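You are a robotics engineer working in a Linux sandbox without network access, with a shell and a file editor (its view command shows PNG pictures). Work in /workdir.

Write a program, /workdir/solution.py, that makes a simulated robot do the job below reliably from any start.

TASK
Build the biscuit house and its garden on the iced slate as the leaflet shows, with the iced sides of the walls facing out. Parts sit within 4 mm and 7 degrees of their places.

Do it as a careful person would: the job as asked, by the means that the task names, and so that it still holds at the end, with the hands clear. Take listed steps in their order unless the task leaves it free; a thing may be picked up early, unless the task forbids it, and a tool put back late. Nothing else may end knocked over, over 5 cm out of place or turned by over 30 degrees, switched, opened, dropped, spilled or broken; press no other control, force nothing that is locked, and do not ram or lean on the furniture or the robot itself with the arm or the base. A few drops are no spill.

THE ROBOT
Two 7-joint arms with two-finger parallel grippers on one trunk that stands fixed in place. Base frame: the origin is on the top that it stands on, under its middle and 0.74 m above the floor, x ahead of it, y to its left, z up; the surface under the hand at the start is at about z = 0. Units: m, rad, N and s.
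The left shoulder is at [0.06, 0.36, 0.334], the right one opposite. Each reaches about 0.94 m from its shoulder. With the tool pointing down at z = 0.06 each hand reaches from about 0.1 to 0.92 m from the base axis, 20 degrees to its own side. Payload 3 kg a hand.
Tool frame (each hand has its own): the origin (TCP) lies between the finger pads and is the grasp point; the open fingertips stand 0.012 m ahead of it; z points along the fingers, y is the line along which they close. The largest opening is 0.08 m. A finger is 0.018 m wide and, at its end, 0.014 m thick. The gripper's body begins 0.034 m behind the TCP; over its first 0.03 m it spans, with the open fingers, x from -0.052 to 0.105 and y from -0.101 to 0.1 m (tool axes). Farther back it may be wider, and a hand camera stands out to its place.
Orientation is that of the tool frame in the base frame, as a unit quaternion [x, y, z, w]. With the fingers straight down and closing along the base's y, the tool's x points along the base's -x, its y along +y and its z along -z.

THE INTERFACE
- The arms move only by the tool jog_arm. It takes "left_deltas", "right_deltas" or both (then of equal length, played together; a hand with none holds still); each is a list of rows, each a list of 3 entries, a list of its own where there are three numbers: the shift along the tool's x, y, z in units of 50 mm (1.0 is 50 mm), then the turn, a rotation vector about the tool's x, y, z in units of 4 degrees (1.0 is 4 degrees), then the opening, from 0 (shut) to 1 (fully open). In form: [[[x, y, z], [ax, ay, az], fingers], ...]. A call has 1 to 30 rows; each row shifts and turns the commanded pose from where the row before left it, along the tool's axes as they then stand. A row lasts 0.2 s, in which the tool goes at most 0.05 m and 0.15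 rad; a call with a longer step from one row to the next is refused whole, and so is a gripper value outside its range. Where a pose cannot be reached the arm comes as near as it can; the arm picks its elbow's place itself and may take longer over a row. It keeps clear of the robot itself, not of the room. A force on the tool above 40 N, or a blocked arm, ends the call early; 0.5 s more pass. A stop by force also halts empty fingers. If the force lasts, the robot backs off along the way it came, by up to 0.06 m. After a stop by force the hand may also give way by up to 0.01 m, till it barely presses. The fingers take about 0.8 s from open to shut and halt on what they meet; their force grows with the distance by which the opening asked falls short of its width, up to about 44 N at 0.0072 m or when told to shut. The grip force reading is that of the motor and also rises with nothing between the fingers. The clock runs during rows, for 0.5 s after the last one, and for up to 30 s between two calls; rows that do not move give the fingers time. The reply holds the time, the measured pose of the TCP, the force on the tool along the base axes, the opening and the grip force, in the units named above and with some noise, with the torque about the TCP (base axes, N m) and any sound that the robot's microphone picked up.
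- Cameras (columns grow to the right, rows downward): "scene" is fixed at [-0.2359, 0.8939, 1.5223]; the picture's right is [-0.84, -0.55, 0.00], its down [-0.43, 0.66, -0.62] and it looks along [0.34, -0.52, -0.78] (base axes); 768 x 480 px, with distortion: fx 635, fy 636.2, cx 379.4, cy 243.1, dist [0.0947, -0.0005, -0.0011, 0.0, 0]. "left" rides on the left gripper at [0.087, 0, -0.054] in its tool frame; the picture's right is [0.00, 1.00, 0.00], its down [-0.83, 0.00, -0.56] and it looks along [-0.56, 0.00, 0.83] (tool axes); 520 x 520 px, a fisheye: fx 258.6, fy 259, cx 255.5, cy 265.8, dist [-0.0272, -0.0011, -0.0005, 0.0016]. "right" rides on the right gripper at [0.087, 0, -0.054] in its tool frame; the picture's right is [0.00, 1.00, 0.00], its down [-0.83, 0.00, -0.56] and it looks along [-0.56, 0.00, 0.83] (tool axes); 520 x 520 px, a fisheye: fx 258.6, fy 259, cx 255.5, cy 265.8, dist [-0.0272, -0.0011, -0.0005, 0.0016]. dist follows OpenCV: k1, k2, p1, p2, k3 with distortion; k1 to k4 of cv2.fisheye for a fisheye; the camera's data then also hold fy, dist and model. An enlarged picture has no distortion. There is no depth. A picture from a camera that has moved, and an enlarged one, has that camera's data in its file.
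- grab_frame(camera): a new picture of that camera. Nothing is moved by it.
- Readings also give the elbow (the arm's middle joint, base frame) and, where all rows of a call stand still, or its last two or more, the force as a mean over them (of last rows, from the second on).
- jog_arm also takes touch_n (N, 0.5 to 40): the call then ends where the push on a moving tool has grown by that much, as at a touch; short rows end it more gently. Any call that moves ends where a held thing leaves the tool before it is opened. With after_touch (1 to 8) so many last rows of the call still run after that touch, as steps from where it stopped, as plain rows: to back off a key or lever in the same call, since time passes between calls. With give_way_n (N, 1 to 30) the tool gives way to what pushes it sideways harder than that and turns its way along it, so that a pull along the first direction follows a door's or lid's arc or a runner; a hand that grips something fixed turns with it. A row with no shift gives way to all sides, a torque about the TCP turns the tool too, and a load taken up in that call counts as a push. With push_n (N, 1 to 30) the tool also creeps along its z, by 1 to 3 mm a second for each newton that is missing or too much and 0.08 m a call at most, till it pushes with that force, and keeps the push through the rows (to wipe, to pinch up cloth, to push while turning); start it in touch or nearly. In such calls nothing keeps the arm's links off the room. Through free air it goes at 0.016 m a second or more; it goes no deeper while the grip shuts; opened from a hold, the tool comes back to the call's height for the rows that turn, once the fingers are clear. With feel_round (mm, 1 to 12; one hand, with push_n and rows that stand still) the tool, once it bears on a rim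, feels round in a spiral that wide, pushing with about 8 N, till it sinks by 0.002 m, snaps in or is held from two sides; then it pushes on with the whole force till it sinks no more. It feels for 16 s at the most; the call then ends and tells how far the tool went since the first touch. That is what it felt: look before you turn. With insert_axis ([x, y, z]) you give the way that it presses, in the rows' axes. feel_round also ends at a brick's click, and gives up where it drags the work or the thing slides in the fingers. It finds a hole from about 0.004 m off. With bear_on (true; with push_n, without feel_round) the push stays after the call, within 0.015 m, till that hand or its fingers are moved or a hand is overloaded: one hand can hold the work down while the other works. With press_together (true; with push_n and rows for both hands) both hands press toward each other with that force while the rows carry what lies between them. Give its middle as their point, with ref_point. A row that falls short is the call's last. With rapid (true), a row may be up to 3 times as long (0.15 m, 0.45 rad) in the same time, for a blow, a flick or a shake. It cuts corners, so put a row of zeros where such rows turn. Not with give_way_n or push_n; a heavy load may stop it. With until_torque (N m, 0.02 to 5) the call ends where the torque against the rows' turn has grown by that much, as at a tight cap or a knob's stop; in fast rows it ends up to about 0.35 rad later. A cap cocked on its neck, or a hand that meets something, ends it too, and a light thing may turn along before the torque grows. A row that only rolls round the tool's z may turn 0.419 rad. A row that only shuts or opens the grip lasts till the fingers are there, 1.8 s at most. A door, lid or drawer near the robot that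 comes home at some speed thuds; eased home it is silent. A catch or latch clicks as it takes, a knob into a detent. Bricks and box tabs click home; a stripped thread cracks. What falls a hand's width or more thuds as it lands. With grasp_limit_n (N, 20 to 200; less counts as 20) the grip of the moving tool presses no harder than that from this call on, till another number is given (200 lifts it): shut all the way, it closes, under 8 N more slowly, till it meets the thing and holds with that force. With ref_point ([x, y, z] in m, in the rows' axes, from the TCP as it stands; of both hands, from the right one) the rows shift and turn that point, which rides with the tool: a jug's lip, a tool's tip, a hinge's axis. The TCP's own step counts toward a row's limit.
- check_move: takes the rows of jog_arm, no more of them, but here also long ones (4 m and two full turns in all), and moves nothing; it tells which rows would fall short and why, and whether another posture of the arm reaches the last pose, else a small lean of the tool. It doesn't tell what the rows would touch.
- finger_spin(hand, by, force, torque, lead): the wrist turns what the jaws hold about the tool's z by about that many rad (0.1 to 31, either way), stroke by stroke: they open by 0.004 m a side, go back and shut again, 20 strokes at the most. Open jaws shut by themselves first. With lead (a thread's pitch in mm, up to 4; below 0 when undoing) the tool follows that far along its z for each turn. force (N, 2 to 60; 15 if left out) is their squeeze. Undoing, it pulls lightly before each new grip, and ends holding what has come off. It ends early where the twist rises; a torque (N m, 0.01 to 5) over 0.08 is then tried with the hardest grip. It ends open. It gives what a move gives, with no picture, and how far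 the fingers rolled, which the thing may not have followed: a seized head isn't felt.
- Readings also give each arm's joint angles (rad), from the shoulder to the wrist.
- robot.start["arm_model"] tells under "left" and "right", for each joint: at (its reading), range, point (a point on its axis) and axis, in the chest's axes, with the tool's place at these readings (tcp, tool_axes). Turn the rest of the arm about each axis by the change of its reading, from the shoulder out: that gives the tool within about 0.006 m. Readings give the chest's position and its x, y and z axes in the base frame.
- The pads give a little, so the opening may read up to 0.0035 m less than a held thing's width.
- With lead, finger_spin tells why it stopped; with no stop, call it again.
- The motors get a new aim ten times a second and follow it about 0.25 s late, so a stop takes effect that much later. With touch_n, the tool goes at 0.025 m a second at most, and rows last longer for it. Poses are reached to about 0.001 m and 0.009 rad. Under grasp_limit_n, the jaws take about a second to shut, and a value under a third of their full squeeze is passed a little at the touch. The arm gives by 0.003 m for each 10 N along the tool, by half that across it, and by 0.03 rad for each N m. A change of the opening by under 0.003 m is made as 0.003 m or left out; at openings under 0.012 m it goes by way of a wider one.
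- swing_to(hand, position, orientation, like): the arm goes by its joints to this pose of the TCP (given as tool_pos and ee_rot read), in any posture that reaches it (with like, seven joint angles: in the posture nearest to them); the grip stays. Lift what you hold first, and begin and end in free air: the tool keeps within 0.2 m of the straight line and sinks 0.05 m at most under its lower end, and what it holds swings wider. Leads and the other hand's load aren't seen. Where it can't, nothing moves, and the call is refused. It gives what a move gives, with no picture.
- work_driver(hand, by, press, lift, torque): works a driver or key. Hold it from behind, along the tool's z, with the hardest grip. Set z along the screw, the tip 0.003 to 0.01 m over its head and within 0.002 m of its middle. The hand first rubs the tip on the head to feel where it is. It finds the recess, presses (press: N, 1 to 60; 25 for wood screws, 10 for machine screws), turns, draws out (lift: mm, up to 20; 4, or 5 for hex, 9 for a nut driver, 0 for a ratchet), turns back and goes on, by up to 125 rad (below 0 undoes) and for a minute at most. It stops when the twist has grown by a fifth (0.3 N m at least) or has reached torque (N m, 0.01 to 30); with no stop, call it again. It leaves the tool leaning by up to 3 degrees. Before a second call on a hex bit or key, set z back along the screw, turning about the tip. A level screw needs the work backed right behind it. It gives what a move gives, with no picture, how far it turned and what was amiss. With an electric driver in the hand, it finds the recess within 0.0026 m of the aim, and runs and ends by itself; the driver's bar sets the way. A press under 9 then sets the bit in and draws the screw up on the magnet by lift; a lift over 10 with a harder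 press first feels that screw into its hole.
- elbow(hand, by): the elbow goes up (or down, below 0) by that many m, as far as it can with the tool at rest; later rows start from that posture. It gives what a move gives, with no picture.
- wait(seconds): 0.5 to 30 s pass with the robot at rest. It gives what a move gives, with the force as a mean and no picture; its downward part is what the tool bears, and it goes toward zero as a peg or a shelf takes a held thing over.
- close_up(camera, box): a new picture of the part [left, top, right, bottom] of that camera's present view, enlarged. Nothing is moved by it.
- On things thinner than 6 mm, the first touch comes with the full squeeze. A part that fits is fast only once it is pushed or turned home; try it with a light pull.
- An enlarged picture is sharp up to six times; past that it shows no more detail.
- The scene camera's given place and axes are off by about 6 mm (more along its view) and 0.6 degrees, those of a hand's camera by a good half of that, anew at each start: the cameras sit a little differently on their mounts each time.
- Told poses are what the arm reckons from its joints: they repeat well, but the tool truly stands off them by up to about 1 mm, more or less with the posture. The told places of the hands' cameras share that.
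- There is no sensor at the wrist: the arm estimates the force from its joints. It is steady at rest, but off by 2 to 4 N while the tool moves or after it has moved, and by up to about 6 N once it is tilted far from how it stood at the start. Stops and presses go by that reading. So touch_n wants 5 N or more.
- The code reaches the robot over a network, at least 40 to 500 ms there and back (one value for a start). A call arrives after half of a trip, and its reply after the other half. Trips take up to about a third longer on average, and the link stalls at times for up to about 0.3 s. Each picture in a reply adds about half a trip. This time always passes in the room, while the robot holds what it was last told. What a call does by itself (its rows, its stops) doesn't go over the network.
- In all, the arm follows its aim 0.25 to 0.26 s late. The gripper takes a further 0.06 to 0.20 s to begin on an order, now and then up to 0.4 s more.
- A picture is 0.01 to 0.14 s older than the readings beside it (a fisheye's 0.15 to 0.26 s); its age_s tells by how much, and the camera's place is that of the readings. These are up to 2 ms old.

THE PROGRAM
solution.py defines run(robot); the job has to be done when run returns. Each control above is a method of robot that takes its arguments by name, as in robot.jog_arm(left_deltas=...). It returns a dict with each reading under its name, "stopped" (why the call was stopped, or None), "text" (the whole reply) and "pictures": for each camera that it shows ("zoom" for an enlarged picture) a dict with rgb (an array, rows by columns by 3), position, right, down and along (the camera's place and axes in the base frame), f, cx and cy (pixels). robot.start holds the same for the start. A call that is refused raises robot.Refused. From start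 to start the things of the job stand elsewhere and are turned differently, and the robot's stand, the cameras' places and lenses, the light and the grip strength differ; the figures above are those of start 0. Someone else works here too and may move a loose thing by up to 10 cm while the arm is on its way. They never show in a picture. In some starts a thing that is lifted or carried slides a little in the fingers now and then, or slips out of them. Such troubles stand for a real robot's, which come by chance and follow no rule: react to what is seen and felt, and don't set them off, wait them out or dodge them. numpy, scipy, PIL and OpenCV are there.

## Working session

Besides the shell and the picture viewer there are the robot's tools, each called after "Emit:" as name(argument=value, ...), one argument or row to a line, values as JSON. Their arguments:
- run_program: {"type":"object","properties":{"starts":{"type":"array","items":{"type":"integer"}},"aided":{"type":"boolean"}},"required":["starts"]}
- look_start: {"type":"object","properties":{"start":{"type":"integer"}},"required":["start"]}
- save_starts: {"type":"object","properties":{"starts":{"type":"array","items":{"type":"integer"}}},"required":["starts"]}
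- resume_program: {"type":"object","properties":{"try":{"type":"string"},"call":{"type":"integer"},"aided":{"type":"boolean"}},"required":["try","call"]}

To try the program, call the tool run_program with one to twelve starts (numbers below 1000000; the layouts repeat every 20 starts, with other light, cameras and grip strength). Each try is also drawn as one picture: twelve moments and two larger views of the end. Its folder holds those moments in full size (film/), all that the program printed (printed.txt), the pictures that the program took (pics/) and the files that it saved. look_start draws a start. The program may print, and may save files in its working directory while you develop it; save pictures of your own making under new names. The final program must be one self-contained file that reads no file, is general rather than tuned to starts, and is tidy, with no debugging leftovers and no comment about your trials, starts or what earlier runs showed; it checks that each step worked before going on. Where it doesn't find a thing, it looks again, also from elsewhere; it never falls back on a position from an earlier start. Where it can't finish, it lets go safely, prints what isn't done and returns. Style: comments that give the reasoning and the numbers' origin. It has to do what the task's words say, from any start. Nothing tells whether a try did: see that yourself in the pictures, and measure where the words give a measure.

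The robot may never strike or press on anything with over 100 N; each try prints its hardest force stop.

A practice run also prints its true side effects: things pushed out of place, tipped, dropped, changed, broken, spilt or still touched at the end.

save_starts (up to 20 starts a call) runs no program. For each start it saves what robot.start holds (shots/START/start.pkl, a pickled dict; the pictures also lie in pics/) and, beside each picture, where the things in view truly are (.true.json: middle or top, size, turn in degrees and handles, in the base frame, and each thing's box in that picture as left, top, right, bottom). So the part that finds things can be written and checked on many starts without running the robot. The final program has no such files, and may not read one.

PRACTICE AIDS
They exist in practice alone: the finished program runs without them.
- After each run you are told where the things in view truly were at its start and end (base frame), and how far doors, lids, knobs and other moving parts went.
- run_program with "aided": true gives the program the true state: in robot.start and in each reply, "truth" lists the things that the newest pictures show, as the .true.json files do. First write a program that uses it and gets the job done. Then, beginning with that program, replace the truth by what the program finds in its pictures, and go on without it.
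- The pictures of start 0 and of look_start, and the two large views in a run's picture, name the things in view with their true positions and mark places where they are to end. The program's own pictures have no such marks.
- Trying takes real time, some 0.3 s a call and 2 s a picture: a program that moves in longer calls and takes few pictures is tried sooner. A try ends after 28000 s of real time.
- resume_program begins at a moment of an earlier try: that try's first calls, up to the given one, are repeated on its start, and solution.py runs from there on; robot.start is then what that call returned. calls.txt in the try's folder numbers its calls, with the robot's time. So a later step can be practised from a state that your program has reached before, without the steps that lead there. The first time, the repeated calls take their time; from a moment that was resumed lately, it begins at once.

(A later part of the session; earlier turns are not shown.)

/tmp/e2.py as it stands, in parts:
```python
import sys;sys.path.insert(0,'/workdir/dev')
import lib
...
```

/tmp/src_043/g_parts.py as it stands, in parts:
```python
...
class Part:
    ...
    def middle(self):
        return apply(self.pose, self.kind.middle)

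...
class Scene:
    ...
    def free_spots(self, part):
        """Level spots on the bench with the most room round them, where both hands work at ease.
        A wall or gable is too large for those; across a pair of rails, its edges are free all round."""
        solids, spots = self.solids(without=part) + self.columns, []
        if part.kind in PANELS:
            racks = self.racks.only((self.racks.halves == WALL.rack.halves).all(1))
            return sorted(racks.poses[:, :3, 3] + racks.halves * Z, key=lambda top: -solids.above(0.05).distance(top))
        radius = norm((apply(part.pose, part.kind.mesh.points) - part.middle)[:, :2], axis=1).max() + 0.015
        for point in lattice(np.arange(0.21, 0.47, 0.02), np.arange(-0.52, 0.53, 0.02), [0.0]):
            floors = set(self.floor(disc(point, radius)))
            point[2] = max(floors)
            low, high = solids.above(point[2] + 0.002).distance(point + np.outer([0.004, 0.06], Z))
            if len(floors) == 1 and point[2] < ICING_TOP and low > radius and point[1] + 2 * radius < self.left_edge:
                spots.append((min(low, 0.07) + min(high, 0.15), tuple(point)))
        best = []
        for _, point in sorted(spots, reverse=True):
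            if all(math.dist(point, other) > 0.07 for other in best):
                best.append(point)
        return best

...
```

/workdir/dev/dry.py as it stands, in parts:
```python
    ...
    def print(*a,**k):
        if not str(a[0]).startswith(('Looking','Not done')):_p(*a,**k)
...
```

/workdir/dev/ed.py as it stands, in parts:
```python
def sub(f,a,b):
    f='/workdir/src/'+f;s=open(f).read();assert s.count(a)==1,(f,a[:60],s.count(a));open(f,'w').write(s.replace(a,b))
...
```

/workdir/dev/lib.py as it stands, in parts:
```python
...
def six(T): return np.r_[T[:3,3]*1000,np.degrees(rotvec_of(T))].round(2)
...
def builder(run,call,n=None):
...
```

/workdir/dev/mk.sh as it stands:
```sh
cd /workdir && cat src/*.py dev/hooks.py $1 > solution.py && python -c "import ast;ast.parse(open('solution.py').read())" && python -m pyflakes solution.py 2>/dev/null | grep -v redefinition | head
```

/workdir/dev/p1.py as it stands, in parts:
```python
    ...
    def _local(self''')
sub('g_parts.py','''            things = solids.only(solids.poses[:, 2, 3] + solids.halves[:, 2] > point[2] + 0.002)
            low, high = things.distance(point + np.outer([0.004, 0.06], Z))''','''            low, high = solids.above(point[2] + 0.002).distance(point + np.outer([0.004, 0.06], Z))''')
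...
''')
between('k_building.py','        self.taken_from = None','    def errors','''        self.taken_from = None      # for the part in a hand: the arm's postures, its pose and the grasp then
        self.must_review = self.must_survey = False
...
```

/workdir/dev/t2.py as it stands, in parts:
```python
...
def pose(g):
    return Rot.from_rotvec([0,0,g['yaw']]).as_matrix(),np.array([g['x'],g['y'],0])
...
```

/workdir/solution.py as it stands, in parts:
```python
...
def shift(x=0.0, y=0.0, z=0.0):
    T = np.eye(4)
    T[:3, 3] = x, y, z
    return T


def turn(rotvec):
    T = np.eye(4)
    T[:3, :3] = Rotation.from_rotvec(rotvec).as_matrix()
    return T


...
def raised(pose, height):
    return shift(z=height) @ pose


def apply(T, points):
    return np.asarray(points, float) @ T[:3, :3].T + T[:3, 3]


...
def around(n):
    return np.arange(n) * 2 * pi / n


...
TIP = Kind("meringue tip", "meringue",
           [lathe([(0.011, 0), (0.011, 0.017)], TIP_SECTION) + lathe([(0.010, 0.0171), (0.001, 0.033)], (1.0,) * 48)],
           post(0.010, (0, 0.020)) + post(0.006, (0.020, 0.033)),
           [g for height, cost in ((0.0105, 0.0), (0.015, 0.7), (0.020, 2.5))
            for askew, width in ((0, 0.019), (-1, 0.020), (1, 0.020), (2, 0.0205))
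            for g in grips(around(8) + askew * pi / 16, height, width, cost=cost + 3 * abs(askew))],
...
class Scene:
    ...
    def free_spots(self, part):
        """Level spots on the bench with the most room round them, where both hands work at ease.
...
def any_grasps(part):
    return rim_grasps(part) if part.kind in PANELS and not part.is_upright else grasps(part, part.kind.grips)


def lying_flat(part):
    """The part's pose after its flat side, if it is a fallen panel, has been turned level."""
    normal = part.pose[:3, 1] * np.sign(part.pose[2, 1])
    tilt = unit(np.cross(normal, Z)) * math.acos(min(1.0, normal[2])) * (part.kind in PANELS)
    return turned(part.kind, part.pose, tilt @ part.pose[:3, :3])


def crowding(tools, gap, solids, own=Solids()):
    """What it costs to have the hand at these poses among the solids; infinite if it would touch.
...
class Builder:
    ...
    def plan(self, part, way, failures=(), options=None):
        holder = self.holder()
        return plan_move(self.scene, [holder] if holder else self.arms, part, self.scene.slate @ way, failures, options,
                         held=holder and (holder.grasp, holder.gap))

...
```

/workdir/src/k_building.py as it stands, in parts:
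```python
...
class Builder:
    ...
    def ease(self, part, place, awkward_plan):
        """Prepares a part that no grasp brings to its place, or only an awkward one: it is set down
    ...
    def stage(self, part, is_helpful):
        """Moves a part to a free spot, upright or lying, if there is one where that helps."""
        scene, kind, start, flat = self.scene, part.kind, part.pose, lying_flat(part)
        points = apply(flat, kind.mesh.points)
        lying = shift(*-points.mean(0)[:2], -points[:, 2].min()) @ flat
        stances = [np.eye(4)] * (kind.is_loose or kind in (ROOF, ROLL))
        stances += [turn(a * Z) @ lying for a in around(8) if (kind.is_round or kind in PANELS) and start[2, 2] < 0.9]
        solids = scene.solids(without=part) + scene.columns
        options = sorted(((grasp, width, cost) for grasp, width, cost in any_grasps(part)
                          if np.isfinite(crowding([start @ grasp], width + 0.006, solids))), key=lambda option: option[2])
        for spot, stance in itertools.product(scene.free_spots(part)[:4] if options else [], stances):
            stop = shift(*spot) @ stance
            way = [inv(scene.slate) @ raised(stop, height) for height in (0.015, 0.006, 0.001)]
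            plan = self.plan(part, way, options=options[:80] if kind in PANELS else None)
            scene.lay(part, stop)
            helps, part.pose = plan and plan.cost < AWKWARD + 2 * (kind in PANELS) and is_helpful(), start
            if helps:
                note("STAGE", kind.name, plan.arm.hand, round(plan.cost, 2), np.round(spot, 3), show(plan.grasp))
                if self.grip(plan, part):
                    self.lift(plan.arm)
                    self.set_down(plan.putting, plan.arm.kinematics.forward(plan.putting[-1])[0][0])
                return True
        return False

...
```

```bash
cd /workdir && export OMP_NUM_THREADS=1; python - <<'E'
import sys;sys.path.insert(0,'dev')
from lib import *
b,P=builder('031_start111',796);s=b.scene;part=[p for p in s.parts if p.kind is TIP][0]
print(part.pose)
solids=s.solids(without=part)+s.columns
o=sorted([(round(c+crowding([part.pose@g],w+.006,solids),2),round(c,2),six(part.pose@g).round(0).tolist(),six(g).round(0).tolist()) for g,w,c in any_grasps(part)])
for x in o[:8]:print(x)
for spot in s.free_spots(part)[:4]:
    stop=shift(*spot);way=[inv(s.slate)@raised(stop,h) for h in(.015,.006,.001)];p=b.plan(part,way);print(spot,p and p.cost)
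    flat=lying_flat(part);points=apply(flat,TIP.mesh.points);lying=shift(*-points.mean(0)[:2],-points[:,2].min())@flat
    print([ (p:=b.plan(part,[inv(s.slate)@raised(stop@turn(a*Z)@lying,h) for h in(.015,.006,.001)])) and round(p.cost,1) for a in around(8)])
E
grep -n -A7 '^TIP = ' runs/031_start111/solution.py
```

```text
[[ 0.0374 -0.8534  0.52    0.4389]
 [-0.0613 -0.5213 -0.8512 -0.503 ]
 [ 0.9974  0.     -0.0718  0.0113]
 [ 0.      0.      0.      1.    ]]
(np.float64(0.81), np.float64(0.06), [444.0, -511.0, 16.0, 81.0, 145.0, -11.0], [5.0, -0.0, 9.0, -103.0, 0.0, 147.0])
(np.float64(1.1), np.float64(1.06), [444.0, -511.0, 22.0, 81.0, 145.0, -11.0], [11.0, -0.0, 9.0, -103.0, 0.0, 147.0])
(np.float64(1.45), np.float64(0.01), [444.0, -512.0, 15.0, 86.0, 152.0, -4.0], [4.0, -0.0, 10.0, -116.0, 0.0, 138.0])
(np.float64(1.63), np.float64(0.76), [446.0, -515.0, 16.0, 81.0, 145.0, -11.0], [6.0, -0.0, 14.0, -103.0, 0.0, 147.0])
(np.float64(1.7), np.float64(1.01), [444.0, -512.0, 20.0, 86.0, 152.0, -4.0], [10.0, -0.0, 9.0, -116.0, 0.0, 138.0])
(np.float64(1.96), np.float64(1.76), [446.0, -515.0, 21.0, 81.0, 145.0, -11.0], [11.0, -0.0, 13.0, -103.0, 0.0, 147.0])
(np.float64(3.8), np.float64(2.56), [449.0, -519.0, 16.0, 81.0, 145.0, -11.0], [6.0, -0.0, 19.0, -103.0, 0.0, 147.0])
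(np.float64(4.1), np.float64(3.56), [449.0, -519.0, 21.0, 81.0, 145.0, -11.0], [11.0, -0.0, 18.0, -103.0, 0.0, 147.0])
(np.float64(0.4099999999999999), np.float64(0.5000000000000009), np.float64(0.0)) None
[None, None, None, None, None, None, None, None]
(np.float64(0.32999999999999996), np.float64(0.5000000000000009), np.float64(0.0)) None
[None, None, None, None, None, None, None, None]
(np.float64(0.24999999999999997), np.float64(0.5000000000000009), np.float64(0.0)) None
[None, None, None, None, None, None, None, None]
(np.float64(0.26999999999999996), np.float64(-0.43999999999999995), np.float64(0.01)) None
[None, None, None, None, None, None, None, None]
373:TIP = Kind("meringue tip", "meringue",
374-           [lathe([(0.011, 0), (0.011, 0.017)], TIP_SECTION) + lathe([(0.010, 0.0171), (0.001, 0.033)], (1.0,) * 48)],
375-           post(0.010, (0, 0.020)) + post(0.006, (0.020, 0.033)),
376-           [g for height, cost in ((0.0105, 0.0), (0.015, 0.7), (0.020, 2.5))
377-            for askew, width in ((0, 0.019), (-1, 0.020), (1, 0.020), (2, 0.0205))
378-            for g in grips(around(8) + askew * pi / 16, height, width, cost=cost + 3 * abs(askew))],
379-           around(16), WIDE_LEANS, pinches=LIGHT_PINCH)
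380-SNOWMAN = Kind("snowman", "sugar red chocolate",
```

```bash
cd /workdir && export OMP_NUM_THREADS=1; pkill -f t80.py; cat > /tmp/ed1.py <<'E'
import sys;sys.path.insert(0,'/workdir/dev')
from ed import *
sub('g_parts.py','''        """Level spots on the bench with the most room round them, where both hands work at ease.
''','''        """Level spots on the bench with the most room round them, within one arm's sweep (0.7) of the part.
''')
sub('g_parts.py','''            if all(math.dist(point, other) > 0.07 for other in best):''','''            if abs(point[1] - part.middle[1]) < 0.7 and all(math.dist(point, other) > 0.07 for other in best):''')
sub('k_building.py','scene.free_spots(part)[:4]','scene.free_spots(part)[:6]')
E
python /tmp/ed1.py; sh dev/mk.sh; (timeout 280 python /tmp/e2.py 031_start111 796 > /tmp/o1 2>&1 &  timeout 280 python dev/t80.py 11 > /tmp/o2; wait); cat /tmp/o1 /tmp/o2
```

```text
031_start111 meringue tip [('meringue tip', array([ 439., -503.,   11.,   96.,  -54.,   89.]))]
   STAGE meringue tip right 2.53 [0.29 0.16 0.01] [  11.   -0.    9. -103.    0.  147.]
   t 26
   PLAN meringue tip right 3.11 [  12.    0.   12. -163.    0.   76.]
   t 31
11 145 PLAN wafer roll left 4.64 ; SHOVE large star [ 0.03 -0.02] ((1.1), 0); STAGE small star right 4.37 [0.43 0.06 0.  ]; PLAN large star right 4.35 ; SHOVE tiny star [0.06 0.02] ((1.4), 0); STAGE meringue tip right 2.38 [0.43 0.06 0.  ]; SHOVE meringue tip [-0.03  0.01] ((0.9), 0.012); PLAN meringue tip right 4.5 
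```

```bash
cd /workdir && sh dev/mk.sh && rm -rf /tmp/src_048 && cp -r src /tmp/src_048 && df -h /workdir | tail -1
```

```text
/dev/vda        252G   19G   64G  23% /
```

Emit:
run_program(
  starts=[140,141,142,143,144,145,146,147,148,149,150,151],
)

```text
start 140: the program ran to its end; ended at 1905 s after 941 calls; force stops 0; side effects: none; picture: runs/048_start140/film.png
truly, at the start (base frame, m): iced slate middle [0.339, -0.046, 0.014], turned -84.0 degrees; door gable middle [0.395, 0.302, 0.054], turned -90.0 degrees; biscuit wall middle [0.395, 0.173, 0.036], turned -90.0 degrees; biscuit roof middle [0.42, -0.265, 0.031], turned -90.0 degrees; biscuit fence middle [0.325, 0.338, 0.026], turned -90.0 degrees; round window gable middle [0.46, 0.302, 0.054], turned -90.0 degrees; biscuit wall middle [0.46, 0.173, 0.036], turned -90.0 degrees; biscuit roof middle [0.42, -0.36, 0.031], turned -90.0 degrees; biscuit fence middle [0.325, 0.258, 0.026], turned -90.0 degrees; wafer roll middle [0.259, 0.295, 0.024], turned 0.0 degrees; sugar snowman middle [0.264, 0.192, 0.034], turned 148.0 degrees; chocolate stick middle [0.46, -0.445, 0.046], turned -90.0 degrees; large star biscuit middle [0.28, -0.26, 0.016], turned -90.0 degrees; medium star biscuit middle [0.28, -0.393, 0.016], turned -90.0 degrees; small star biscuit middle [0.28, -0.332, 0.016], turned -90.0 degrees; tiny star biscuit middle [0.211, -0.532, 0.006], turned -131.0 degrees
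truly, at the end (base frame, m): iced slate middle [0.339, -0.046, 0.014], turned -84.0 degrees; door gable middle [0.311, -0.007, 0.06], turned -84.0 degrees; biscuit wall middle [0.355, 0.045, 0.042], turned -174.0 degrees; biscuit roof middle [0.356, 0.037, 0.094], turned 96.0 degrees; biscuit fence middle [0.259, -0.058, 0.032], turned 95.0 degrees; round window gable middle [0.41, 0.004, 0.06], turned 96.0 degrees; biscuit wall middle [0.365, -0.048, 0.042], turned 6.0 degrees; biscuit roof middle [0.364, -0.041, 0.094], turned -84.0 degrees; biscuit fence middle [0.25, 0.033, 0.032], turned 96.0 degrees; wafer roll middle [0.36, -0.002, 0.112], turned -84.0 degrees; sugar snowman middle [0.285, -0.137, 0.04], turned -60.0 degrees; large star biscuit middle [0.378, -0.133, 0.034], turned -142.0 degrees; medium star biscuit middle [0.377, -0.133, 0.045], turned -84.0 degrees; small star biscuit middle [0.377, -0.132, 0.056], turned -144.0 degrees; tiny star biscuit middle [0.377, -0.132, 0.067], turned 94.0 degrees; meringue tip middle [0.378, -0.133, 0.089], turned 95.0 degrees
Looking again: the wall slipped out of the fingers.
Looking again: the roof slipped out of the fingers.

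start 141: the program ran to its end; ended at 1386 s after 828 calls; force stops 0; side effects: none; picture: runs/048_start141/film.png
truly, at the start (base frame, m): iced slate middle [0.332, -0.046, 0.014], turned -100.0 degrees; door gable middle [0.395, 0.302, 0.054], turned -90.0 degrees; biscuit wall middle [0.395, 0.173, 0.036], turned -90.0 degrees; biscuit roof middle [0.42, -0.265, 0.031], turned -90.0 degrees; biscuit fence middle [0.325, 0.338, 0.026], turned -90.0 degrees; round window gable middle [0.46, 0.302, 0.054], turned -90.0 degrees; biscuit wall middle [0.46, 0.173, 0.036], turned -90.0 degrees; biscuit roof middle [0.42, -0.36, 0.031], turned -90.0 degrees; biscuit fence middle [0.325, 0.258, 0.026], turned -90.0 degrees; wafer roll middle [0.259, 0.295, 0.024], turned 0.0 degrees; sugar snowman middle [0.16, 0.254, 0.024], turned 111.0 degrees; chocolate stick middle [0.46, -0.445, 0.046], turned -90.0 degrees; large star biscuit middle [0.395, -0.449, 0.016], turned -169.0 degrees; medium star biscuit middle [0.238, -0.528, 0.006], turned 179.0 degrees; small star biscuit middle [0.258, -0.34, 0.016], turned 176.0 degrees; tiny star biscuit middle [0.28, -0.45, 0.016], turned -90.0 degrees
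truly, at the end (base frame, m): iced slate middle [0.332, -0.046, 0.014], turned -100.0 degrees; door gable middle [0.315, -0.001, 0.06], turned -100.0 degrees; biscuit roof middle [0.372, 0.029, 0.094], turned 80.0 degrees; biscuit fence middle [0.252, -0.036, 0.032], turned 80.0 degrees; round window gable middle [0.414, -0.019, 0.06], turned 80.0 degrees; biscuit wall middle [0.356, -0.055, 0.042], turned -10.0 degrees; biscuit roof middle [0.357, -0.048, 0.094], turned 80.0 degrees; biscuit fence middle [0.269, 0.055, 0.032], turned 80.0 degrees; wafer roll middle [0.365, -0.01, 0.112], turned 80.0 degrees; sugar snowman middle [0.255, -0.119, 0.04], turned -26.0 degrees; large star biscuit middle [0.346, -0.141, 0.034], turned 139.0 degrees; medium star biscuit middle [0.345, -0.14, 0.045], turned 79.0 degrees; small star biscuit middle [0.345, -0.14, 0.056], turned 139.0 degrees; tiny star biscuit middle [0.345, -0.14, 0.067], turned -158.0 degrees; meringue tip middle [0.345, -0.14, 0.089], turned 148.0 degrees; open biscuit bag middle [0.294, -0.701, 0.121], turned -92.0 degrees

start 142: the program ran to its end; ended at 1583 s after 878 calls; force stops 0; side effects: none; picture: runs/048_start142/film.png
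truly, at the start (base frame, m): iced slate middle [0.279, -0.038, 0.014], turned 95.0 degrees; door gable middle [0.395, 0.302, 0.054], turned -90.0 degrees; biscuit wall middle [0.395, 0.173, 0.036], turned -90.0 degrees; biscuit roof middle [0.42, -0.265, 0.031], turned -90.0 degrees; biscuit fence middle [0.325, 0.338, 0.026], turned -90.0 degrees; round window gable middle [0.46, 0.302, 0.054], turned -90.0 degrees; biscuit wall middle [0.46, 0.173, 0.036], turned -90.0 degrees; biscuit roof middle [0.42, -0.36, 0.031], turned -90.0 degrees; biscuit fence middle [0.325, 0.258, 0.026], turned -90.0 degrees; wafer roll middle [0.259, 0.295, 0.024], turned 0.0 degrees; sugar snowman middle [0.17, 0.259, 0.024], turned 124.0 degrees; chocolate stick middle [0.46, -0.445, 0.046], turned -90.0 degrees; large star biscuit middle [0.289, -0.237, 0.016], turned 88.0 degrees; medium star biscuit middle [0.28, -0.393, 0.016], turned -90.0 degrees; small star biscuit middle [0.28, -0.332, 0.016], turned -90.0 degrees; tiny star biscuit middle [0.256, -0.534, 0.006], turned -76.0 degrees
truly, at the end (base frame, m): iced slate middle [0.279, -0.038, 0.014], turned 95.0 degrees; door gable middle [0.307, -0.078, 0.06], turned 95.0 degrees; biscuit wall middle [0.26, -0.128, 0.042], turned 4.0 degrees; biscuit roof middle [0.26, -0.121, 0.094], turned 95.0 degrees; biscuit fence middle [0.358, -0.028, 0.032], turned -86.0 degrees; round window gable middle [0.206, -0.086, 0.06], turned -85.0 degrees; biscuit wall middle [0.252, -0.036, 0.042], turned -175.0 degrees; biscuit roof middle [0.254, -0.043, 0.094], turned -85.0 degrees; biscuit fence middle [0.366, -0.119, 0.032], turned -85.0 degrees; wafer roll middle [0.257, -0.082, 0.112], turned 95.0 degrees; sugar snowman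 middle [0.334, 0.051, 0.04], turned -142.0 degrees; large star biscuit middle [0.242, 0.049, 0.034], turned -146.0 degrees; medium star biscuit middle [0.242, 0.05, 0.045], turned 34.0 degrees; small star biscuit middle [0.242, 0.049, 0.056], turned -84.0 degrees; tiny star biscuit middle [0.241, 0.049, 0.067], turned -146.0 degrees; meringue tip middle [0.242, 0.049, 0.089], turned -61.0 degrees
Looking again: the small star has shifted in the fingers.

start 143: the program ran to its end; ended at 1668 s after 1003 calls; force stops 0; side effects: none; picture: runs/048_start143/film.png
truly, at the start (base frame, m): iced slate middle [0.344, 0.045, 0.014], turned -92.0 degrees; door gable middle [0.393, 0.395, 0.054], turned -92.0 degrees; biscuit wall middle [0.388, 0.267, 0.036], turned -92.0 degrees; biscuit roof middle [0.42, -0.165, 0.031], turned -90.0 degrees; biscuit fence middle [0.324, 0.434, 0.026], turned -92.0 degrees; round window gable middle [0.458, 0.393, 0.054], turned -92.0 degrees; biscuit wall middle [0.453, 0.264, 0.036], turned -92.0 degrees; biscuit roof middle [0.42, -0.26, 0.031], turned -90.0 degrees; biscuit fence middle [0.321, 0.354, 0.026], turned -92.0 degrees; wafer roll middle [0.256, 0.394, 0.024], turned -2.0 degrees; sugar snowman middle [0.35, 0.31, 0.034], turned -4.0 degrees; chocolate stick middle [0.46, -0.345, 0.046], turned -90.0 degrees; large star biscuit middle [0.281, -0.138, 0.016], turned -73.0 degrees; medium star biscuit middle [0.28, -0.293, 0.016], turned -90.0 degrees; small star biscuit middle [0.28, -0.232, 0.016], turned -90.0 degrees; tiny star biscuit middle [0.26, -0.351, 0.016], turned -147.0 degrees
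truly, at the end (base frame, m): iced slate middle [0.344, 0.045, 0.014], turned -92.0 degrees; door gable middle [0.322, 0.088, 0.06], turned -93.0 degrees; biscuit roof middle [0.371, 0.125, 0.094], turned 87.0 degrees; biscuit fence middle [0.264, 0.045, 0.032], turned 87.0 degrees; round window gable middle [0.421, 0.083, 0.06], turned 88.0 degrees; biscuit wall middle [0.37, 0.039, 0.042], turned -2.0 degrees; biscuit roof middle [0.37, 0.046, 0.094], turned -93.0 degrees; biscuit fence middle [0.268, 0.137, 0.032], turned 88.0 degrees; wafer roll middle [0.372, 0.086, 0.112], turned -93.0 degrees; sugar snowman middle [0.278, -0.038, 0.04], turned 28.0 degrees; large star biscuit middle [0.37, -0.046, 0.034], turned 28.0 degrees; medium star biscuit middle [0.369, -0.046, 0.045], turned -150.0 degrees; small star biscuit middle [0.37, -0.046, 0.056], turned -152.0 degrees; tiny star biscuit middle [0.37, -0.047, 0.067], turned 145.0 degrees; meringue tip middle [0.369, -0.046, 0.089], turned 62.0 degrees; open biscuit bag middle [0.294, -0.601, 0.121], turned -92.0 degrees
Looking again: the roof slipped out of the fingers.
Looking again: the roof slipped out of the fingers.
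Looking again: the fingers did not get hold of the small star.

start 144: the program ran to its end; ended at 1275 s after 783 calls; force stops 0; side effects: none; picture: runs/048_start144/film.png
truly, at the start (base frame, m): iced slate middle [0.322, 0.051, 0.014], turned -23.0 degrees; door gable middle [0.39, 0.401, 0.054], turned -92.0 degrees; biscuit wall middle [0.387, 0.272, 0.036], turned -92.0 degrees; biscuit roof middle [0.42, -0.165, 0.031], turned -90.0 degrees; biscuit fence middle [0.321, 0.439, 0.026], turned -92.0 degrees; round window gable middle [0.455, 0.399, 0.054], turned -92.0 degrees; biscuit wall middle [0.452, 0.27, 0.036], turned -92.0 degrees; biscuit roof middle [0.42, -0.26, 0.031], turned -90.0 degrees; biscuit fence middle [0.319, 0.359, 0.026], turned -92.0 degrees; wafer roll middle [0.254, 0.397, 0.024], turned -2.0 degrees; sugar snowman middle [0.222, 0.284, 0.034], turned 10.0 degrees; chocolate stick middle [0.46, -0.345, 0.046], turned -90.0 degrees; large star biscuit middle [0.28, -0.16, 0.016], turned -90.0 degrees; medium star biscuit middle [0.28, -0.293, 0.016], turned -90.0 degrees; small star biscuit middle [0.28, -0.232, 0.016], turned -90.0 degrees; tiny star biscuit middle [0.28, -0.35, 0.016], turned -90.0 degrees
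truly, at the end (base frame, m): iced slate middle [0.322, 0.051, 0.014], turned -23.0 degrees; door gable middle [0.274, 0.045, 0.06], turned -22.0 degrees; biscuit wall middle [0.249, 0.108, 0.042], turned -113.0 degrees; biscuit roof middle [0.257, 0.106, 0.094], turned 157.0 degrees; biscuit fence middle [0.294, -0.024, 0.032], turned 158.0 degrees; round window gable middle [0.312, 0.138, 0.06], turned 157.0 degrees; biscuit wall middle [0.336, 0.074, 0.042], turned 67.0 degrees; biscuit roof middle [0.329, 0.076, 0.094], turned -23.0 degrees; biscuit fence middle [0.209, 0.012, 0.032], turned 157.0 degrees; wafer roll middle [0.293, 0.091, 0.112], turned 157.0 degrees; sugar snowman middle [0.376, -0.039, 0.04], turned -103.0 degrees; large star biscuit middle [0.415, 0.044, 0.034], turned -83.0 degrees; medium star biscuit middle [0.416, 0.044, 0.045], turned -143.0 degrees; small star biscuit middle [0.416, 0.045, 0.056], turned -142.0 degrees; tiny star biscuit middle [0.415, 0.044, 0.067], turned -146.0 degrees; meringue tip middle [0.415, 0.045, 0.089], turned 160.0 degrees

start 145: the program ran to its end; ended at 2271 s after 1275 calls; force stops 0; side effects: none; picture: runs/048_start145/film.png
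truly, at the start (base frame, m): iced slate middle [0.339, -0.048, 0.014], turned 91.0 degrees; door gable middle [0.395, 0.302, 0.054], turned -90.0 degrees; biscuit wall middle [0.395, 0.173, 0.036], turned -90.0 degrees; biscuit roof middle [0.42, -0.265, 0.031], turned -90.0 degrees; biscuit fence middle [0.325, 0.338, 0.026], turned -90.0 degrees; round window gable middle [0.46, 0.302, 0.054], turned -90.0 degrees; biscuit wall middle [0.46, 0.173, 0.036], turned -90.0 degrees; biscuit roof middle [0.42, -0.36, 0.031], turned -90.0 degrees; biscuit fence middle [0.325, 0.258, 0.026], turned -90.0 degrees; wafer roll middle [0.259, 0.295, 0.024], turned 0.0 degrees; sugar snowman middle [0.243, 0.164, 0.034], turned 28.0 degrees; chocolate stick middle [0.46, -0.445, 0.046], turned -90.0 degrees; large star biscuit middle [0.266, -0.25, 0.016], turned -73.0 degrees; medium star biscuit middle [0.28, -0.393, 0.016], turned -90.0 degrees; small star biscuit middle [0.264, -0.323, 0.016], turned -147.0 degrees; tiny star biscuit middle [0.235, -0.529, 0.006], turned -132.0 degrees
truly, at the end (base frame, m): iced slate middle [0.339, -0.048, 0.014], turned 91.0 degrees; door gable middle [0.364, -0.089, 0.06], turned 91.0 degrees; biscuit wall middle [0.315, -0.137, 0.042], turned 1.0 degrees; biscuit roof middle [0.314, -0.129, 0.094], turned 91.0 degrees; biscuit fence middle [0.419, -0.043, 0.032], turned -89.0 degrees; round window gable middle [0.264, -0.09, 0.06], turned -90.0 degrees; biscuit wall middle [0.314, -0.043, 0.042], turned -179.0 degrees; biscuit roof middle [0.313, -0.051, 0.094], turned -89.0 degrees; biscuit fence middle [0.42, -0.135, 0.032], turned -90.0 degrees; wafer roll middle [0.314, -0.09, 0.112], turned 91.0 degrees; sugar snowman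 middle [0.4, 0.039, 0.04], turned 85.0 degrees; large star biscuit middle [0.309, 0.043, 0.034], turned 30.0 degrees; medium star biscuit middle [0.309, 0.042, 0.045], turned 30.0 degrees; small star biscuit middle [0.308, 0.042, 0.056], turned -90.0 degrees; tiny star biscuit middle [0.308, 0.042, 0.067], turned 33.0 degrees; meringue tip middle [0.308, 0.042, 0.089], turned 158.0 degrees
Looking again: the meringue tip slipped out of the fingers.

start 146: the program ran to its end; ended at 1448 s after 861 calls; force stops 0; side effects: none; picture: runs/048_start146/film.png
truly, at the start (base frame, m): iced slate middle [0.333, 0.065, 0.014], turned -92.0 degrees; door gable middle [0.395, 0.402, 0.054], turned -90.0 degrees; biscuit wall middle [0.395, 0.273, 0.036], turned -90.0 degrees; biscuit roof middle [0.42, -0.165, 0.031], turned -90.0 degrees; biscuit fence middle [0.325, 0.438, 0.026], turned -90.0 degrees; round window gable middle [0.46, 0.402, 0.054], turned -90.0 degrees; biscuit wall middle [0.46, 0.273, 0.036], turned -90.0 degrees; biscuit roof middle [0.42, -0.26, 0.031], turned -90.0 degrees; biscuit fence middle [0.325, 0.358, 0.026], turned -90.0 degrees; wafer roll middle [0.259, 0.395, 0.024], turned 0.0 degrees; sugar snowman middle [0.32, 0.499, 0.024], turned -10.0 degrees; chocolate stick middle [0.46, -0.345, 0.046], turned -90.0 degrees; large star biscuit middle [0.284, -0.123, 0.016], turned 92.0 degrees; medium star biscuit middle [0.28, -0.293, 0.016], turned -90.0 degrees; small star biscuit middle [0.265, -0.231, 0.016], turned 146.0 degrees; tiny star biscuit middle [0.28, -0.35, 0.016], turned -90.0 degrees
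truly, at the end (base frame, m): iced slate middle [0.333, 0.065, 0.014], turned -92.0 degrees; door gable middle [0.309, 0.107, 0.06], turned -92.0 degrees; biscuit wall middle [0.36, 0.152, 0.042], turned 179.0 degrees; biscuit roof middle [0.361, 0.145, 0.094], turned 88.0 degrees; biscuit fence middle [0.253, 0.063, 0.032], turned 88.0 degrees; round window gable middle [0.409, 0.104, 0.06], turned 88.0 degrees; biscuit wall middle [0.358, 0.059, 0.042], turned -2.0 degrees; biscuit roof middle [0.358, 0.067, 0.094], turned -92.0 degrees; biscuit fence middle [0.255, 0.155, 0.032], turned 89.0 degrees; wafer roll middle [0.359, 0.106, 0.112], turned -92.0 degrees; sugar snowman middle [0.268, -0.019, 0.04], turned -4.0 degrees; large star biscuit middle [0.361, -0.026, 0.034], turned 89.0 degrees; medium star biscuit middle [0.36, -0.026, 0.045], turned -92.0 degrees; small star biscuit middle [0.36, -0.026, 0.056], turned 89.0 degrees; tiny star biscuit middle [0.36, -0.026, 0.067], turned -150.0 degrees; meringue tip middle [0.36, -0.027, 0.089], turned -66.0 degrees
Looking again: the large star has shifted in the fingers.

start 147: the program ran to its end; ended at 1360 s after 747 calls; force stops 0; side effects: house ridge broken; picture: runs/048_start147/film.png
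truly, at the start (base frame, m): iced slate middle [0.318, 0.052, 0.014], turned -28.0 degrees; door gable middle [0.395, 0.402, 0.054], turned -90.0 degrees; biscuit wall middle [0.395, 0.273, 0.036], turned -90.0 degrees; biscuit roof middle [0.42, -0.165, 0.031], turned -90.0 degrees; biscuit fence middle [0.325, 0.438, 0.026], turned -90.0 degrees; round window gable middle [0.46, 0.402, 0.054], turned -90.0 degrees; biscuit wall middle [0.46, 0.273, 0.036], turned -90.0 degrees; biscuit roof middle [0.42, -0.26, 0.031], turned -90.0 degrees; biscuit fence middle [0.325, 0.358, 0.026], turned -90.0 degrees; wafer roll middle [0.259, 0.395, 0.024], turned 0.0 degrees; sugar snowman middle [0.261, 0.268, 0.034], turned 44.0 degrees; chocolate stick middle [0.46, -0.345, 0.046], turned -90.0 degrees; large star biscuit middle [0.28, -0.16, 0.016], turned -90.0 degrees; medium star biscuit middle [0.237, -0.427, 0.006], turned 137.0 degrees; small star biscuit middle [0.264, -0.229, 0.016], turned -63.0 degrees; tiny star biscuit middle [0.269, -0.342, 0.016], turned 16.0 degrees
truly, at the end (base frame, m): iced slate middle [0.318, 0.052, 0.014], turned -28.0 degrees; door gable middle [0.27, 0.05, 0.06], turned -28.0 degrees; biscuit wall middle [0.252, 0.115, 0.042], turned -118.0 degrees; biscuit roof middle [0.259, 0.113, 0.094], turned 152.0 degrees; biscuit fence middle [0.325, 0.438, 0.026], turned -90.0 degrees; round window gable middle [0.316, 0.138, 0.06], turned 152.0 degrees; biscuit wall middle [0.334, 0.072, 0.042], turned 62.0 degrees; biscuit roof middle [0.328, 0.076, 0.094], turned -28.0 degrees; biscuit fence middle [0.325, 0.358, 0.026], turned -90.0 degrees; wafer roll middle [0.259, 0.395, 0.024], turned 0.0 degrees; sugar snowman middle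 [0.261, 0.268, 0.034], turned 44.0 degrees; chocolate stick middle [0.46, -0.345, 0.046], turned -90.0 degrees; large star biscuit middle [0.28, -0.16, 0.016], turned -90.0 degrees; medium star biscuit middle [0.237, -0.427, 0.006], turned 137.0 degrees; small star biscuit middle [0.264, -0.229, 0.016], turned -63.0 degrees; tiny star biscuit middle [0.269, -0.342, 0.016], turned 16.0 degrees
Looking again: the wafer roll is no longer where it was seen.
Looking again: the wafer roll is no longer where it was seen.
Looking again: the wafer roll is no longer where it was seen.
Looking again: the wafer roll is no longer where it was seen.
Looking again: the wafer roll is no longer where it was seen.
dev cap

start 148: the program ran to its end; ended at 1783 s after 975 calls; force stops 0; side effects: none; picture: runs/048_start148/film.png
truly, at the start (base frame, m): iced slate middle [0.359, 0.054, 0.014], turned -100.0 degrees; door gable middle [0.395, 0.402, 0.054], turned -90.0 degrees; biscuit wall middle [0.395, 0.273, 0.036], turned -90.0 degrees; biscuit roof middle [0.42, -0.165, 0.031], turned -90.0 degrees; biscuit fence middle [0.325, 0.438, 0.026], turned -90.0 degrees; round window gable middle [0.46, 0.402, 0.054], turned -90.0 degrees; biscuit wall middle [0.46, 0.273, 0.036], turned -90.0 degrees; biscuit roof middle [0.42, -0.26, 0.031], turned -90.0 degrees; biscuit fence middle [0.325, 0.358, 0.026], turned -90.0 degrees; wafer roll middle [0.259, 0.395, 0.024], turned 0.0 degrees; sugar snowman middle [0.319, 0.26, 0.034], turned -177.0 degrees; chocolate stick middle [0.46, -0.345, 0.046], turned -90.0 degrees; large star biscuit middle [0.304, -0.154, 0.016], turned 167.0 degrees; medium star biscuit middle [0.212, -0.448, 0.006],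 turned -43.0 degrees; small star biscuit middle [0.28, -0.232, 0.016], turned -90.0 degrees; tiny star biscuit middle [0.269, -0.347, 0.016], turned -123.0 degrees
truly, at the end (base frame, m): iced slate middle [0.359, 0.054, 0.014], turned -100.0 degrees; door gable middle [0.342, 0.1, 0.06], turned -100.0 degrees; biscuit roof middle [0.398, 0.13, 0.094], turned 80.0 degrees; biscuit fence middle [0.28, 0.064, 0.032], turned 80.0 degrees; round window gable middle [0.44, 0.082, 0.06], turned 80.0 degrees; biscuit wall middle [0.384, 0.045, 0.042], turned -10.0 degrees; biscuit roof middle [0.384, 0.052, 0.094], turned -100.0 degrees; biscuit fence middle [0.295, 0.155, 0.032], turned 80.0 degrees; wafer roll middle [0.391, 0.091, 0.112], turned -100.0 degrees; sugar snowman middle [0.282, -0.019, 0.04], turned 81.0 degrees; large star biscuit middle [0.374, -0.039, 0.034], turned 80.0 degrees; medium star biscuit middle [0.373, -0.039, 0.045], turned 140.0 degrees; small star biscuit middle [0.372, -0.04, 0.056], turned -160.0 degrees; tiny star biscuit middle [0.372, -0.039, 0.067], turned -103.0 degrees; meringue tip middle [0.374, -0.039, 0.089], turned 58.0 degrees; open biscuit bag middle [0.294, -0.601, 0.121], turned -92.0 degrees
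Looking again: the fingers did not get hold of the small star.

start 149: the program ran to its end; ended at 1893 s after 1076 calls; force stops 0; side effects: none; picture: runs/048_start149/film.png
truly, at the start (base frame, m): iced slate middle [0.307, 0.062, 0.014], turned 175.0 degrees; door gable middle [0.395, 0.402, 0.054], turned -90.0 degrees; biscuit wall middle [0.395, 0.273, 0.036], turned -90.0 degrees; biscuit roof middle [0.414, -0.147, 0.031], turned -89.0 degrees; biscuit fence middle [0.325, 0.438, 0.026], turned -90.0 degrees; round window gable middle [0.46, 0.402, 0.054], turned -90.0 degrees; biscuit wall middle [0.46, 0.273, 0.036], turned -90.0 degrees; biscuit roof middle [0.416, -0.242, 0.031], turned -89.0 degrees; biscuit fence middle [0.325, 0.358, 0.026], turned -90.0 degrees; wafer roll middle [0.259, 0.395, 0.024], turned 0.0 degrees; sugar snowman middle [0.24, 0.276, 0.034], turned 37.0 degrees; chocolate stick middle [0.457, -0.326, 0.046], turned -89.0 degrees; large star biscuit middle [0.298, -0.151, 0.016], turned 34.0 degrees; medium star biscuit middle [0.276, -0.277, 0.016], turned -89.0 degrees; small star biscuit middle [0.275, -0.216, 0.016], turned -89.0 degrees; tiny star biscuit middle [0.265, -0.44, 0.006], turned 122.0 degrees
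truly, at the end (base frame, m): iced slate middle [0.306, 0.062, 0.014], turned 175.0 degrees; door gable middle [0.35, 0.082, 0.06], turned 176.0 degrees; biscuit roof middle [0.385, 0.03, 0.094], turned -5.0 degrees; biscuit fence middle [0.399, 0.134, 0.032], turned -5.0 degrees; round window gable middle [0.341, -0.018, 0.06], turned -5.0 degrees; biscuit wall middle [0.3, 0.035, 0.042], turned -95.0 degrees; biscuit roof middle [0.307, 0.037, 0.094], turned -5.0 degrees; biscuit fence middle [0.309, 0.142, 0.032], turned -5.0 degrees; wafer roll middle [0.346, 0.033, 0.112], turned 175.0 degrees; sugar snowman middle [0.227, 0.13, 0.04], turned -178.0 degrees; large star biscuit middle [0.215, 0.039, 0.034], turned 174.0 degrees; medium star biscuit middle [0.214, 0.039, 0.045], turned -65.0 degrees; small star biscuit middle [0.214, 0.04, 0.056], turned 56.0 degrees; tiny star biscuit middle [0.214, 0.04, 0.067], turned -8.0 degrees; meringue tip middle [0.214, 0.04, 0.089], turned 107.0 degrees; open biscuit bag middle [0.294, -0.601, 0.121], turned -92.0 degrees
Looking again: the wall slipped out of the fingers.
Looking again: the roof slipped out of the fingers.
Looking again: the roof slipped out of the fingers.

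start 150: the program ran to its end; ended at 1717 s after 986 calls; force stops 0; side effects: none; picture: runs/048_start150/film.png
truly, at the start (base frame, m): iced slate middle [0.266, 0.06, 0.014], turned -22.0 degrees; door gable middle [0.395, 0.402, 0.054], turned -90.0 degrees; biscuit wall middle [0.395, 0.273, 0.036], turned -90.0 degrees; biscuit roof middle [0.42, -0.165, 0.031], turned -90.0 degrees; biscuit fence middle [0.325, 0.438, 0.026], turned -90.0 degrees; round window gable middle [0.46, 0.402, 0.054], turned -90.0 degrees; biscuit wall middle [0.46, 0.273, 0.036], turned -90.0 degrees; biscuit roof middle [0.42, -0.26, 0.031], turned -90.0 degrees; biscuit fence middle [0.325, 0.358, 0.026], turned -90.0 degrees; wafer roll middle [0.259, 0.395, 0.024], turned 0.0 degrees; sugar snowman middle [0.35, 0.278, 0.034], turned -5.0 degrees; chocolate stick middle [0.46, -0.345, 0.046], turned -90.0 degrees; large star biscuit middle [0.28, -0.16, 0.016], turned -90.0 degrees; medium star biscuit middle [0.28, -0.293, 0.016], turned -90.0 degrees; small star biscuit middle [0.28, -0.232, 0.016], turned -90.0 degrees; tiny star biscuit middle [0.28, -0.418, 0.006], turned -46.0 degrees
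truly, at the end (base frame, m): iced slate middle [0.266, 0.06, 0.014], turned -22.0 degrees; door gable middle [0.218, 0.053, 0.06], turned -21.0 degrees; biscuit wall middle [0.193, 0.116, 0.042], turned -112.0 degrees; biscuit roof middle [0.273, 0.085, 0.094], turned -21.0 degrees; biscuit fence middle [0.154, 0.018, 0.032], turned 158.0 degrees; round window gable middle [0.255, 0.147, 0.06], turned 159.0 degrees; biscuit roof middle [0.2, 0.114, 0.094], turned 159.0 degrees; biscuit fence middle [0.24, -0.016, 0.032], turned 159.0 degrees; wafer roll middle [0.237, 0.1, 0.112], turned 159.0 degrees; sugar snowman middle [0.323, -0.029, 0.04], turned -82.0 degrees; large star biscuit middle [0.36, 0.055, 0.034], turned -141.0 degrees; medium star biscuit middle [0.361, 0.055, 0.045], turned -82.0 degrees; small star biscuit middle [0.36, 0.055, 0.056], turned -141.0 degrees; tiny star biscuit middle [0.361, 0.055, 0.067], turned -81.0 degrees; meringue tip middle [0.361, 0.055, 0.089], turned 114.0 degrees; open biscuit bag middle [0.294, -0.601, 0.121], turned -92.0 degrees
Looking again: the fingers did not get hold of the medium star.
Looking again: the fence has shifted in the fingers.

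start 151: the program ran to its end; ended at 2474 s after 1156 calls; force stops 0; side effects: none; picture: runs/048_start151/film.png
truly, at the start (base frame, m): iced slate middle [0.282, -0.049, 0.014], turned 145.0 degrees; door gable middle [0.395, 0.302, 0.054], turned -90.0 degrees; biscuit wall middle [0.395, 0.173, 0.036], turned -90.0 degrees; biscuit roof middle [0.42, -0.265, 0.031], turned -90.0 degrees; biscuit fence middle [0.325, 0.338, 0.026], turned -90.0 degrees; round window gable middle [0.46, 0.302, 0.054], turned -90.0 degrees; biscuit wall middle [0.46, 0.173, 0.036], turned -90.0 degrees; biscuit roof middle [0.42, -0.36, 0.031], turned -90.0 degrees; biscuit fence middle [0.325, 0.258, 0.026], turned -90.0 degrees; wafer roll middle [0.259, 0.295, 0.024], turned 0.0 degrees; sugar snowman middle [0.196, 0.194, 0.024], turned -134.0 degrees; chocolate stick middle [0.46, -0.445, 0.046], turned -90.0 degrees; large star biscuit middle [0.252, -0.259, 0.016], turned -5.0 degrees; medium star biscuit middle [0.266, -0.463, 0.016], turned -103.0 degrees; small star biscuit middle [0.28, -0.332, 0.016], turned -90.0 degrees; tiny star biscuit middle [0.272, -0.532, 0.006], turned -6.0 degrees
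truly, at the end (base frame, m): iced slate middle [0.282, -0.049, 0.014], turned 145.0 degrees; door gable middle [0.33, -0.053, 0.06], turned 146.0 degrees; biscuit wall middle [0.34, -0.121, 0.042], turned 55.0 degrees; biscuit roof middle [0.334, -0.116, 0.094], turned -35.0 degrees; biscuit fence middle [0.324, 0.019, 0.032], turned -35.0 degrees; round window gable middle [0.273, -0.135, 0.06], turned -35.0 degrees; biscuit wall middle [0.264, -0.068, 0.042], turned -125.0 degrees; biscuit roof middle [0.27, -0.071, 0.094], turned -35.0 degrees; biscuit fence middle [0.4, -0.034, 0.032], turned -36.0 degrees; wafer roll middle [0.302, -0.094, 0.112], turned 145.0 degrees; sugar snowman middle [0.248, 0.05, 0.04], turned -21.0 degrees; large star biscuit middle [0.191, -0.021, 0.034], turned 83.0 degrees; medium star biscuit middle [0.191, -0.022, 0.045], turned -33.0 degrees; small star biscuit middle [0.191, -0.022, 0.056], turned -34.0 degrees; tiny star biscuit middle [0.192, -0.022, 0.067], turned 24.0 degrees; meringue tip middle [0.192, -0.021, 0.089], turned 149.0 degrees
Looking again: the meringue tip is no longer where it was seen.
```

```bash
cd /workdir; grep -n "FILL wafer" runs/048_start147/log.txt | head; awk '$1>=395' runs/048_start147/log.txt | grep -E "roll|pinch|exact|grip|DRAW|TROUBLE|stopped" | grep -v fallen | cut -c1-190 | head -50
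```

```text
153: 353 == FILL wafer roll clock 600.0 real 734
161: 379 == FILL wafer roll clock 650.2 real 776
197: 447 == FILL wafer roll clock 763.9 real 895
205: 481 == FILL wafer roll clock 845.6 real 961
240: 540 == FILL wafer roll clock 942.9 real 1081
248: 564 == FILL wafer roll clock 1004.2 real 1134
284: 637 == FILL wafer roll clock 1130.0 real 1289
292: 659 == FILL wafer roll clock 1187.6 real 1336
328: 716 == FILL wafer roll clock 1279.8 real 1450
336: 736 == FILL wafer roll clock 1335.9 real 1496
 396  confirm wafer roll 0.07 0.29 [-3.4 -0.4 -0.4 -0.1 0.6 0.1]
 396 TROUBLE the wafer roll is no longer where it was seen
 447 fit wafer roll 0.35 [0.2527 0.3944 0.0255] True
 447 fit wafer roll 0.35 [0.2656 0.3945 0.0241] False
 447 fit wafer roll 0.31 [0.2653 0.3945 0.0202] False
 447 fit wafer roll 0.31 [0.2627 0.3946 0.0289] False
 447 fit wafer roll 0.3 [0.266  0.3944 0.024 ] False
 447 fit wafer roll 0.3 [0.2544 0.3944 0.0281] False
 447 fit wafer roll 0.3 [0.26   0.3944 0.0159] False
 447 == FILL wafer roll clock 763.9 real 895
 447 DRAW left 2.14 0.055 [57.7 -1.9 17.9 5.3 -129.6 -11.3]
 467   exact 6 [-0.2 -0.2  0.  -0.2]
 469  confirm wafer roll 0.25 0.5 [0.4 1.3 0.0 0.0 0.1 0.4]
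 473   pinch 0.015300000000000001 0.0151 0.0
 475   pinch 0.0143 0.0142 0.1
 477   pinch 0.013300000000000001 0.0133 0.1
 477  grip 0.0133 0.014 [0.2 -0.2 -0.0 -0.1 -0.1 0.1]
 481 == FILL wafer roll clock 845.6 real 961
 481 PLAN wafer roll left 2.42 [1.4 -2.0 18.2 3.5 -149.5 -13.1]
 490   exact 1 [0.1 0.1 0.  0.1]
 492  confirm wafer roll 0.05 0.25 [-2.8 -1.8 -0.4 -0.1 -0.0 1.4]
 492 TROUBLE the wafer roll is no longer where it was seen
 540 fit wafer roll 0.34 [0.2635 0.3946 0.0174] True
 540 fit wafer roll 0.33 [0.2536 0.3944 0.0271] False
 540 fit wafer roll 0.32 [0.2511 0.3944 0.0227] False
 540 fit wafer roll 0.29 [0.2606 0.3944 0.0292] False
 540 fit wafer roll 0.29 [0.2638 0.3945 0.0263] False
 540 fit wafer roll 0.27 [0.2563 0.3943 0.0298] False
 540 == FILL wafer roll clock 942.9 real 1081
 540 DRAW left 2.36 0.055 [58.0 0.0 17.5 -0.0 -122.0 0.0]
 548   exact 1 [0.1 0.1 0.  0.1]
 550  confirm wafer roll 0.25 0.51 [0.2 1.5 0.1 0.0 0.2 0.3]
 556   pinch 0.015300000000000001 0.0154 0.2
 558   pinch 0.0143 0.0145 0.0
 560   pinch 0.013300000000000001 0.0133 0.1
 560  grip 0.0133 0.014 [0.1 -0.7 0.5 -0.0 -0.0 0.1]
 564 == FILL wafer roll clock 1004.2 real 1134
 564 PLAN wafer roll left 3.12 [12.9 -1.9 17.7 -167.5 -2.6 29.5]
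 587   exact 6 [0.1 0.1 0.  0.1]
 589  confirm wafer roll 0.09 0.31 [-2.7 -1.1 -0.5 0.5 -6.8 -0.1]
 589 TROUBLE the wafer roll is no longer where it was seen
 637 fit wafer roll 0.34 [0.2654 0.3948 0.0231] True
 637 fit wafer roll 0.34 [0.2534 0.3946 0.0279] False
 637 fit wafer roll 0.33 [0.2623 0.3947 0.0284] False
 637 fit wafer roll 0.3 [0.2544 0.3946 0.0281] False
 637 fit wafer roll 0.29 [0.254  0.3946 0.0185] False
 637 fit wafer roll 0.29 [0.2526 0.3946 0.0226] False
 637 fit wafer roll 0.29 [0.2597 0.3947 0.0161] False
 637 == FILL wafer roll clock 1130.0 real 1289
 637 DRAW left 2.36 0.055 [58.0 0.0 17.5 -0.0 -122.0 -0.0]
```

```bash
cd /workdir && for n in 140 142 143 145 146 148 149 150 151; do echo "== $n"; grep -E "TROUBLE|MEND|SHOVE|STAGE|SET DOWN|OFFER" runs/048_start$n/log.txt | cut -c1-70 | tr -s ' ' | tr '\n' ';'; echo; done
```

```text
== 140
 150 TROUBLE the wall slipped out of the fingers; 300 TROUBLE the roof slipped out of the fingers; 439 STAGE snowman right 0.34 [0.27 0.16 0.01] [-0.0 -0.0 38.5 -142.8 ; 451 SET DOWN snowman; 667 SHOVE tiny star right 2.42 [0.058 0.016 0. ] [210.3 -479.0 33.3;
== 142
 511 TROUBLE the small star has shifted in the fingers; 526 SET DOWN small star;
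== 143
 287 TROUBLE the roof slipped out of the fingers; 367 TROUBLE the roof slipped out of the fingers; 669 TROUBLE the fingers did not get hold of the small star;
== 145
 465 SHOVE large star right 0.95 [ 0.029 -0.008 0. ] [277.1 -302.0 ; 617 SHOVE tiny star right 3.09 [0.058 0.016 0. ] [199.5 -476.7 28.1; 672 SHOVE tiny star right 1.13 [0.029 0.008 0. ] [257.7 -470.9 34.5; 758 SHOVE tiny star right 1.18 [0.058 0.016 0. ] [274.7 -466.4 34.2; 812 STAGE meringue tip right 0.9 [0.33 0.16 0.01] [0.5 0.5 19.9 162.2; 828 STAGE meringue tip right 0.95 [0.33 0.16 0.01] [0.0 0.6 19.9 122.; 846 SET DOWN meringue tip; 857 SHOVE tiny star right 0.94 [ 0.029 -0.008 0. ] [346.6 -448.4 3; 961 MEND small star [0.0015 0.1247] ('left', np.float64(1.62), '[-0.6; 988 MEND tiny star [0.0018 0.1634] ('left', np.float64(1.21), '[-0.6 ;1059 TROUBLE the meringue tip slipped out of the fingers;
== 146
 341 STAGE snowman left 0.42 [0.45 0.52 0. ] [0.8 0.8 40.9 61.7 -148.; 352 SET DOWN snowman; 476 TROUBLE the large star has shifted in the fingers;
== 148
 478 STAGE tiny star left 2.72 [ 0.25 -0.16 0.01] [1.2 -0.0 16.4 -177; 493 SET DOWN tiny star; 504 SHOVE medium star right 5.39 [0.021 0.021 0. ] [204.6 -389.2 31; 565 SHOVE medium star right 5.18 [0.15 0. 0. ] [216.6 -390.4 54.6 ; 665 TROUBLE the fingers did not get hold of the small star;
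== 149
 156 TROUBLE the wall slipped out of the fingers; 314 TROUBLE the roof slipped out of the fingers; 387 TROUBLE the roof slipped out of the fingers; 771 SHOVE tiny star right 2.54 [0.087 0.05 0. ] [239.1 -414.2 54.6;
== 150
 514 TROUBLE the fingers did not get hold of the medium star; 630 SHOVE tiny star right 1.39 [0.058 0.016 0. ] [260.7 -373.5 40.1; 795 TROUBLE the fence has shifted in the fingers; 806 SET DOWN fence;
== 151
 238 MEND round window gable [0.0062 0.152 ] ('left', np.float64(0.39); 503 SHOVE large star right 1.14 [ 0.026 -0.015 0. ] [247.2 -312.5 ; 561 SHOVE large star right 0.86 [0.029 0.008 0. ] [307.2 -319.2 43.; 780 STAGE meringue tip right 2.52 [0.29 0.16 0.01] [10.9 0.0 8.7 -103; 800 SET DOWN meringue tip; 841 TROUBLE the meringue tip is no longer where it was seen; 893 STAGE meringue tip right 2.48 [0.29 0.16 0.01] [10.4 0.0 8.3 -103; 906 STAGE meringue tip right 2.42 [0.29 0.16 0.01] [10.5 0.0 10.0 -11; 954 SET DOWN meringue tip;
```

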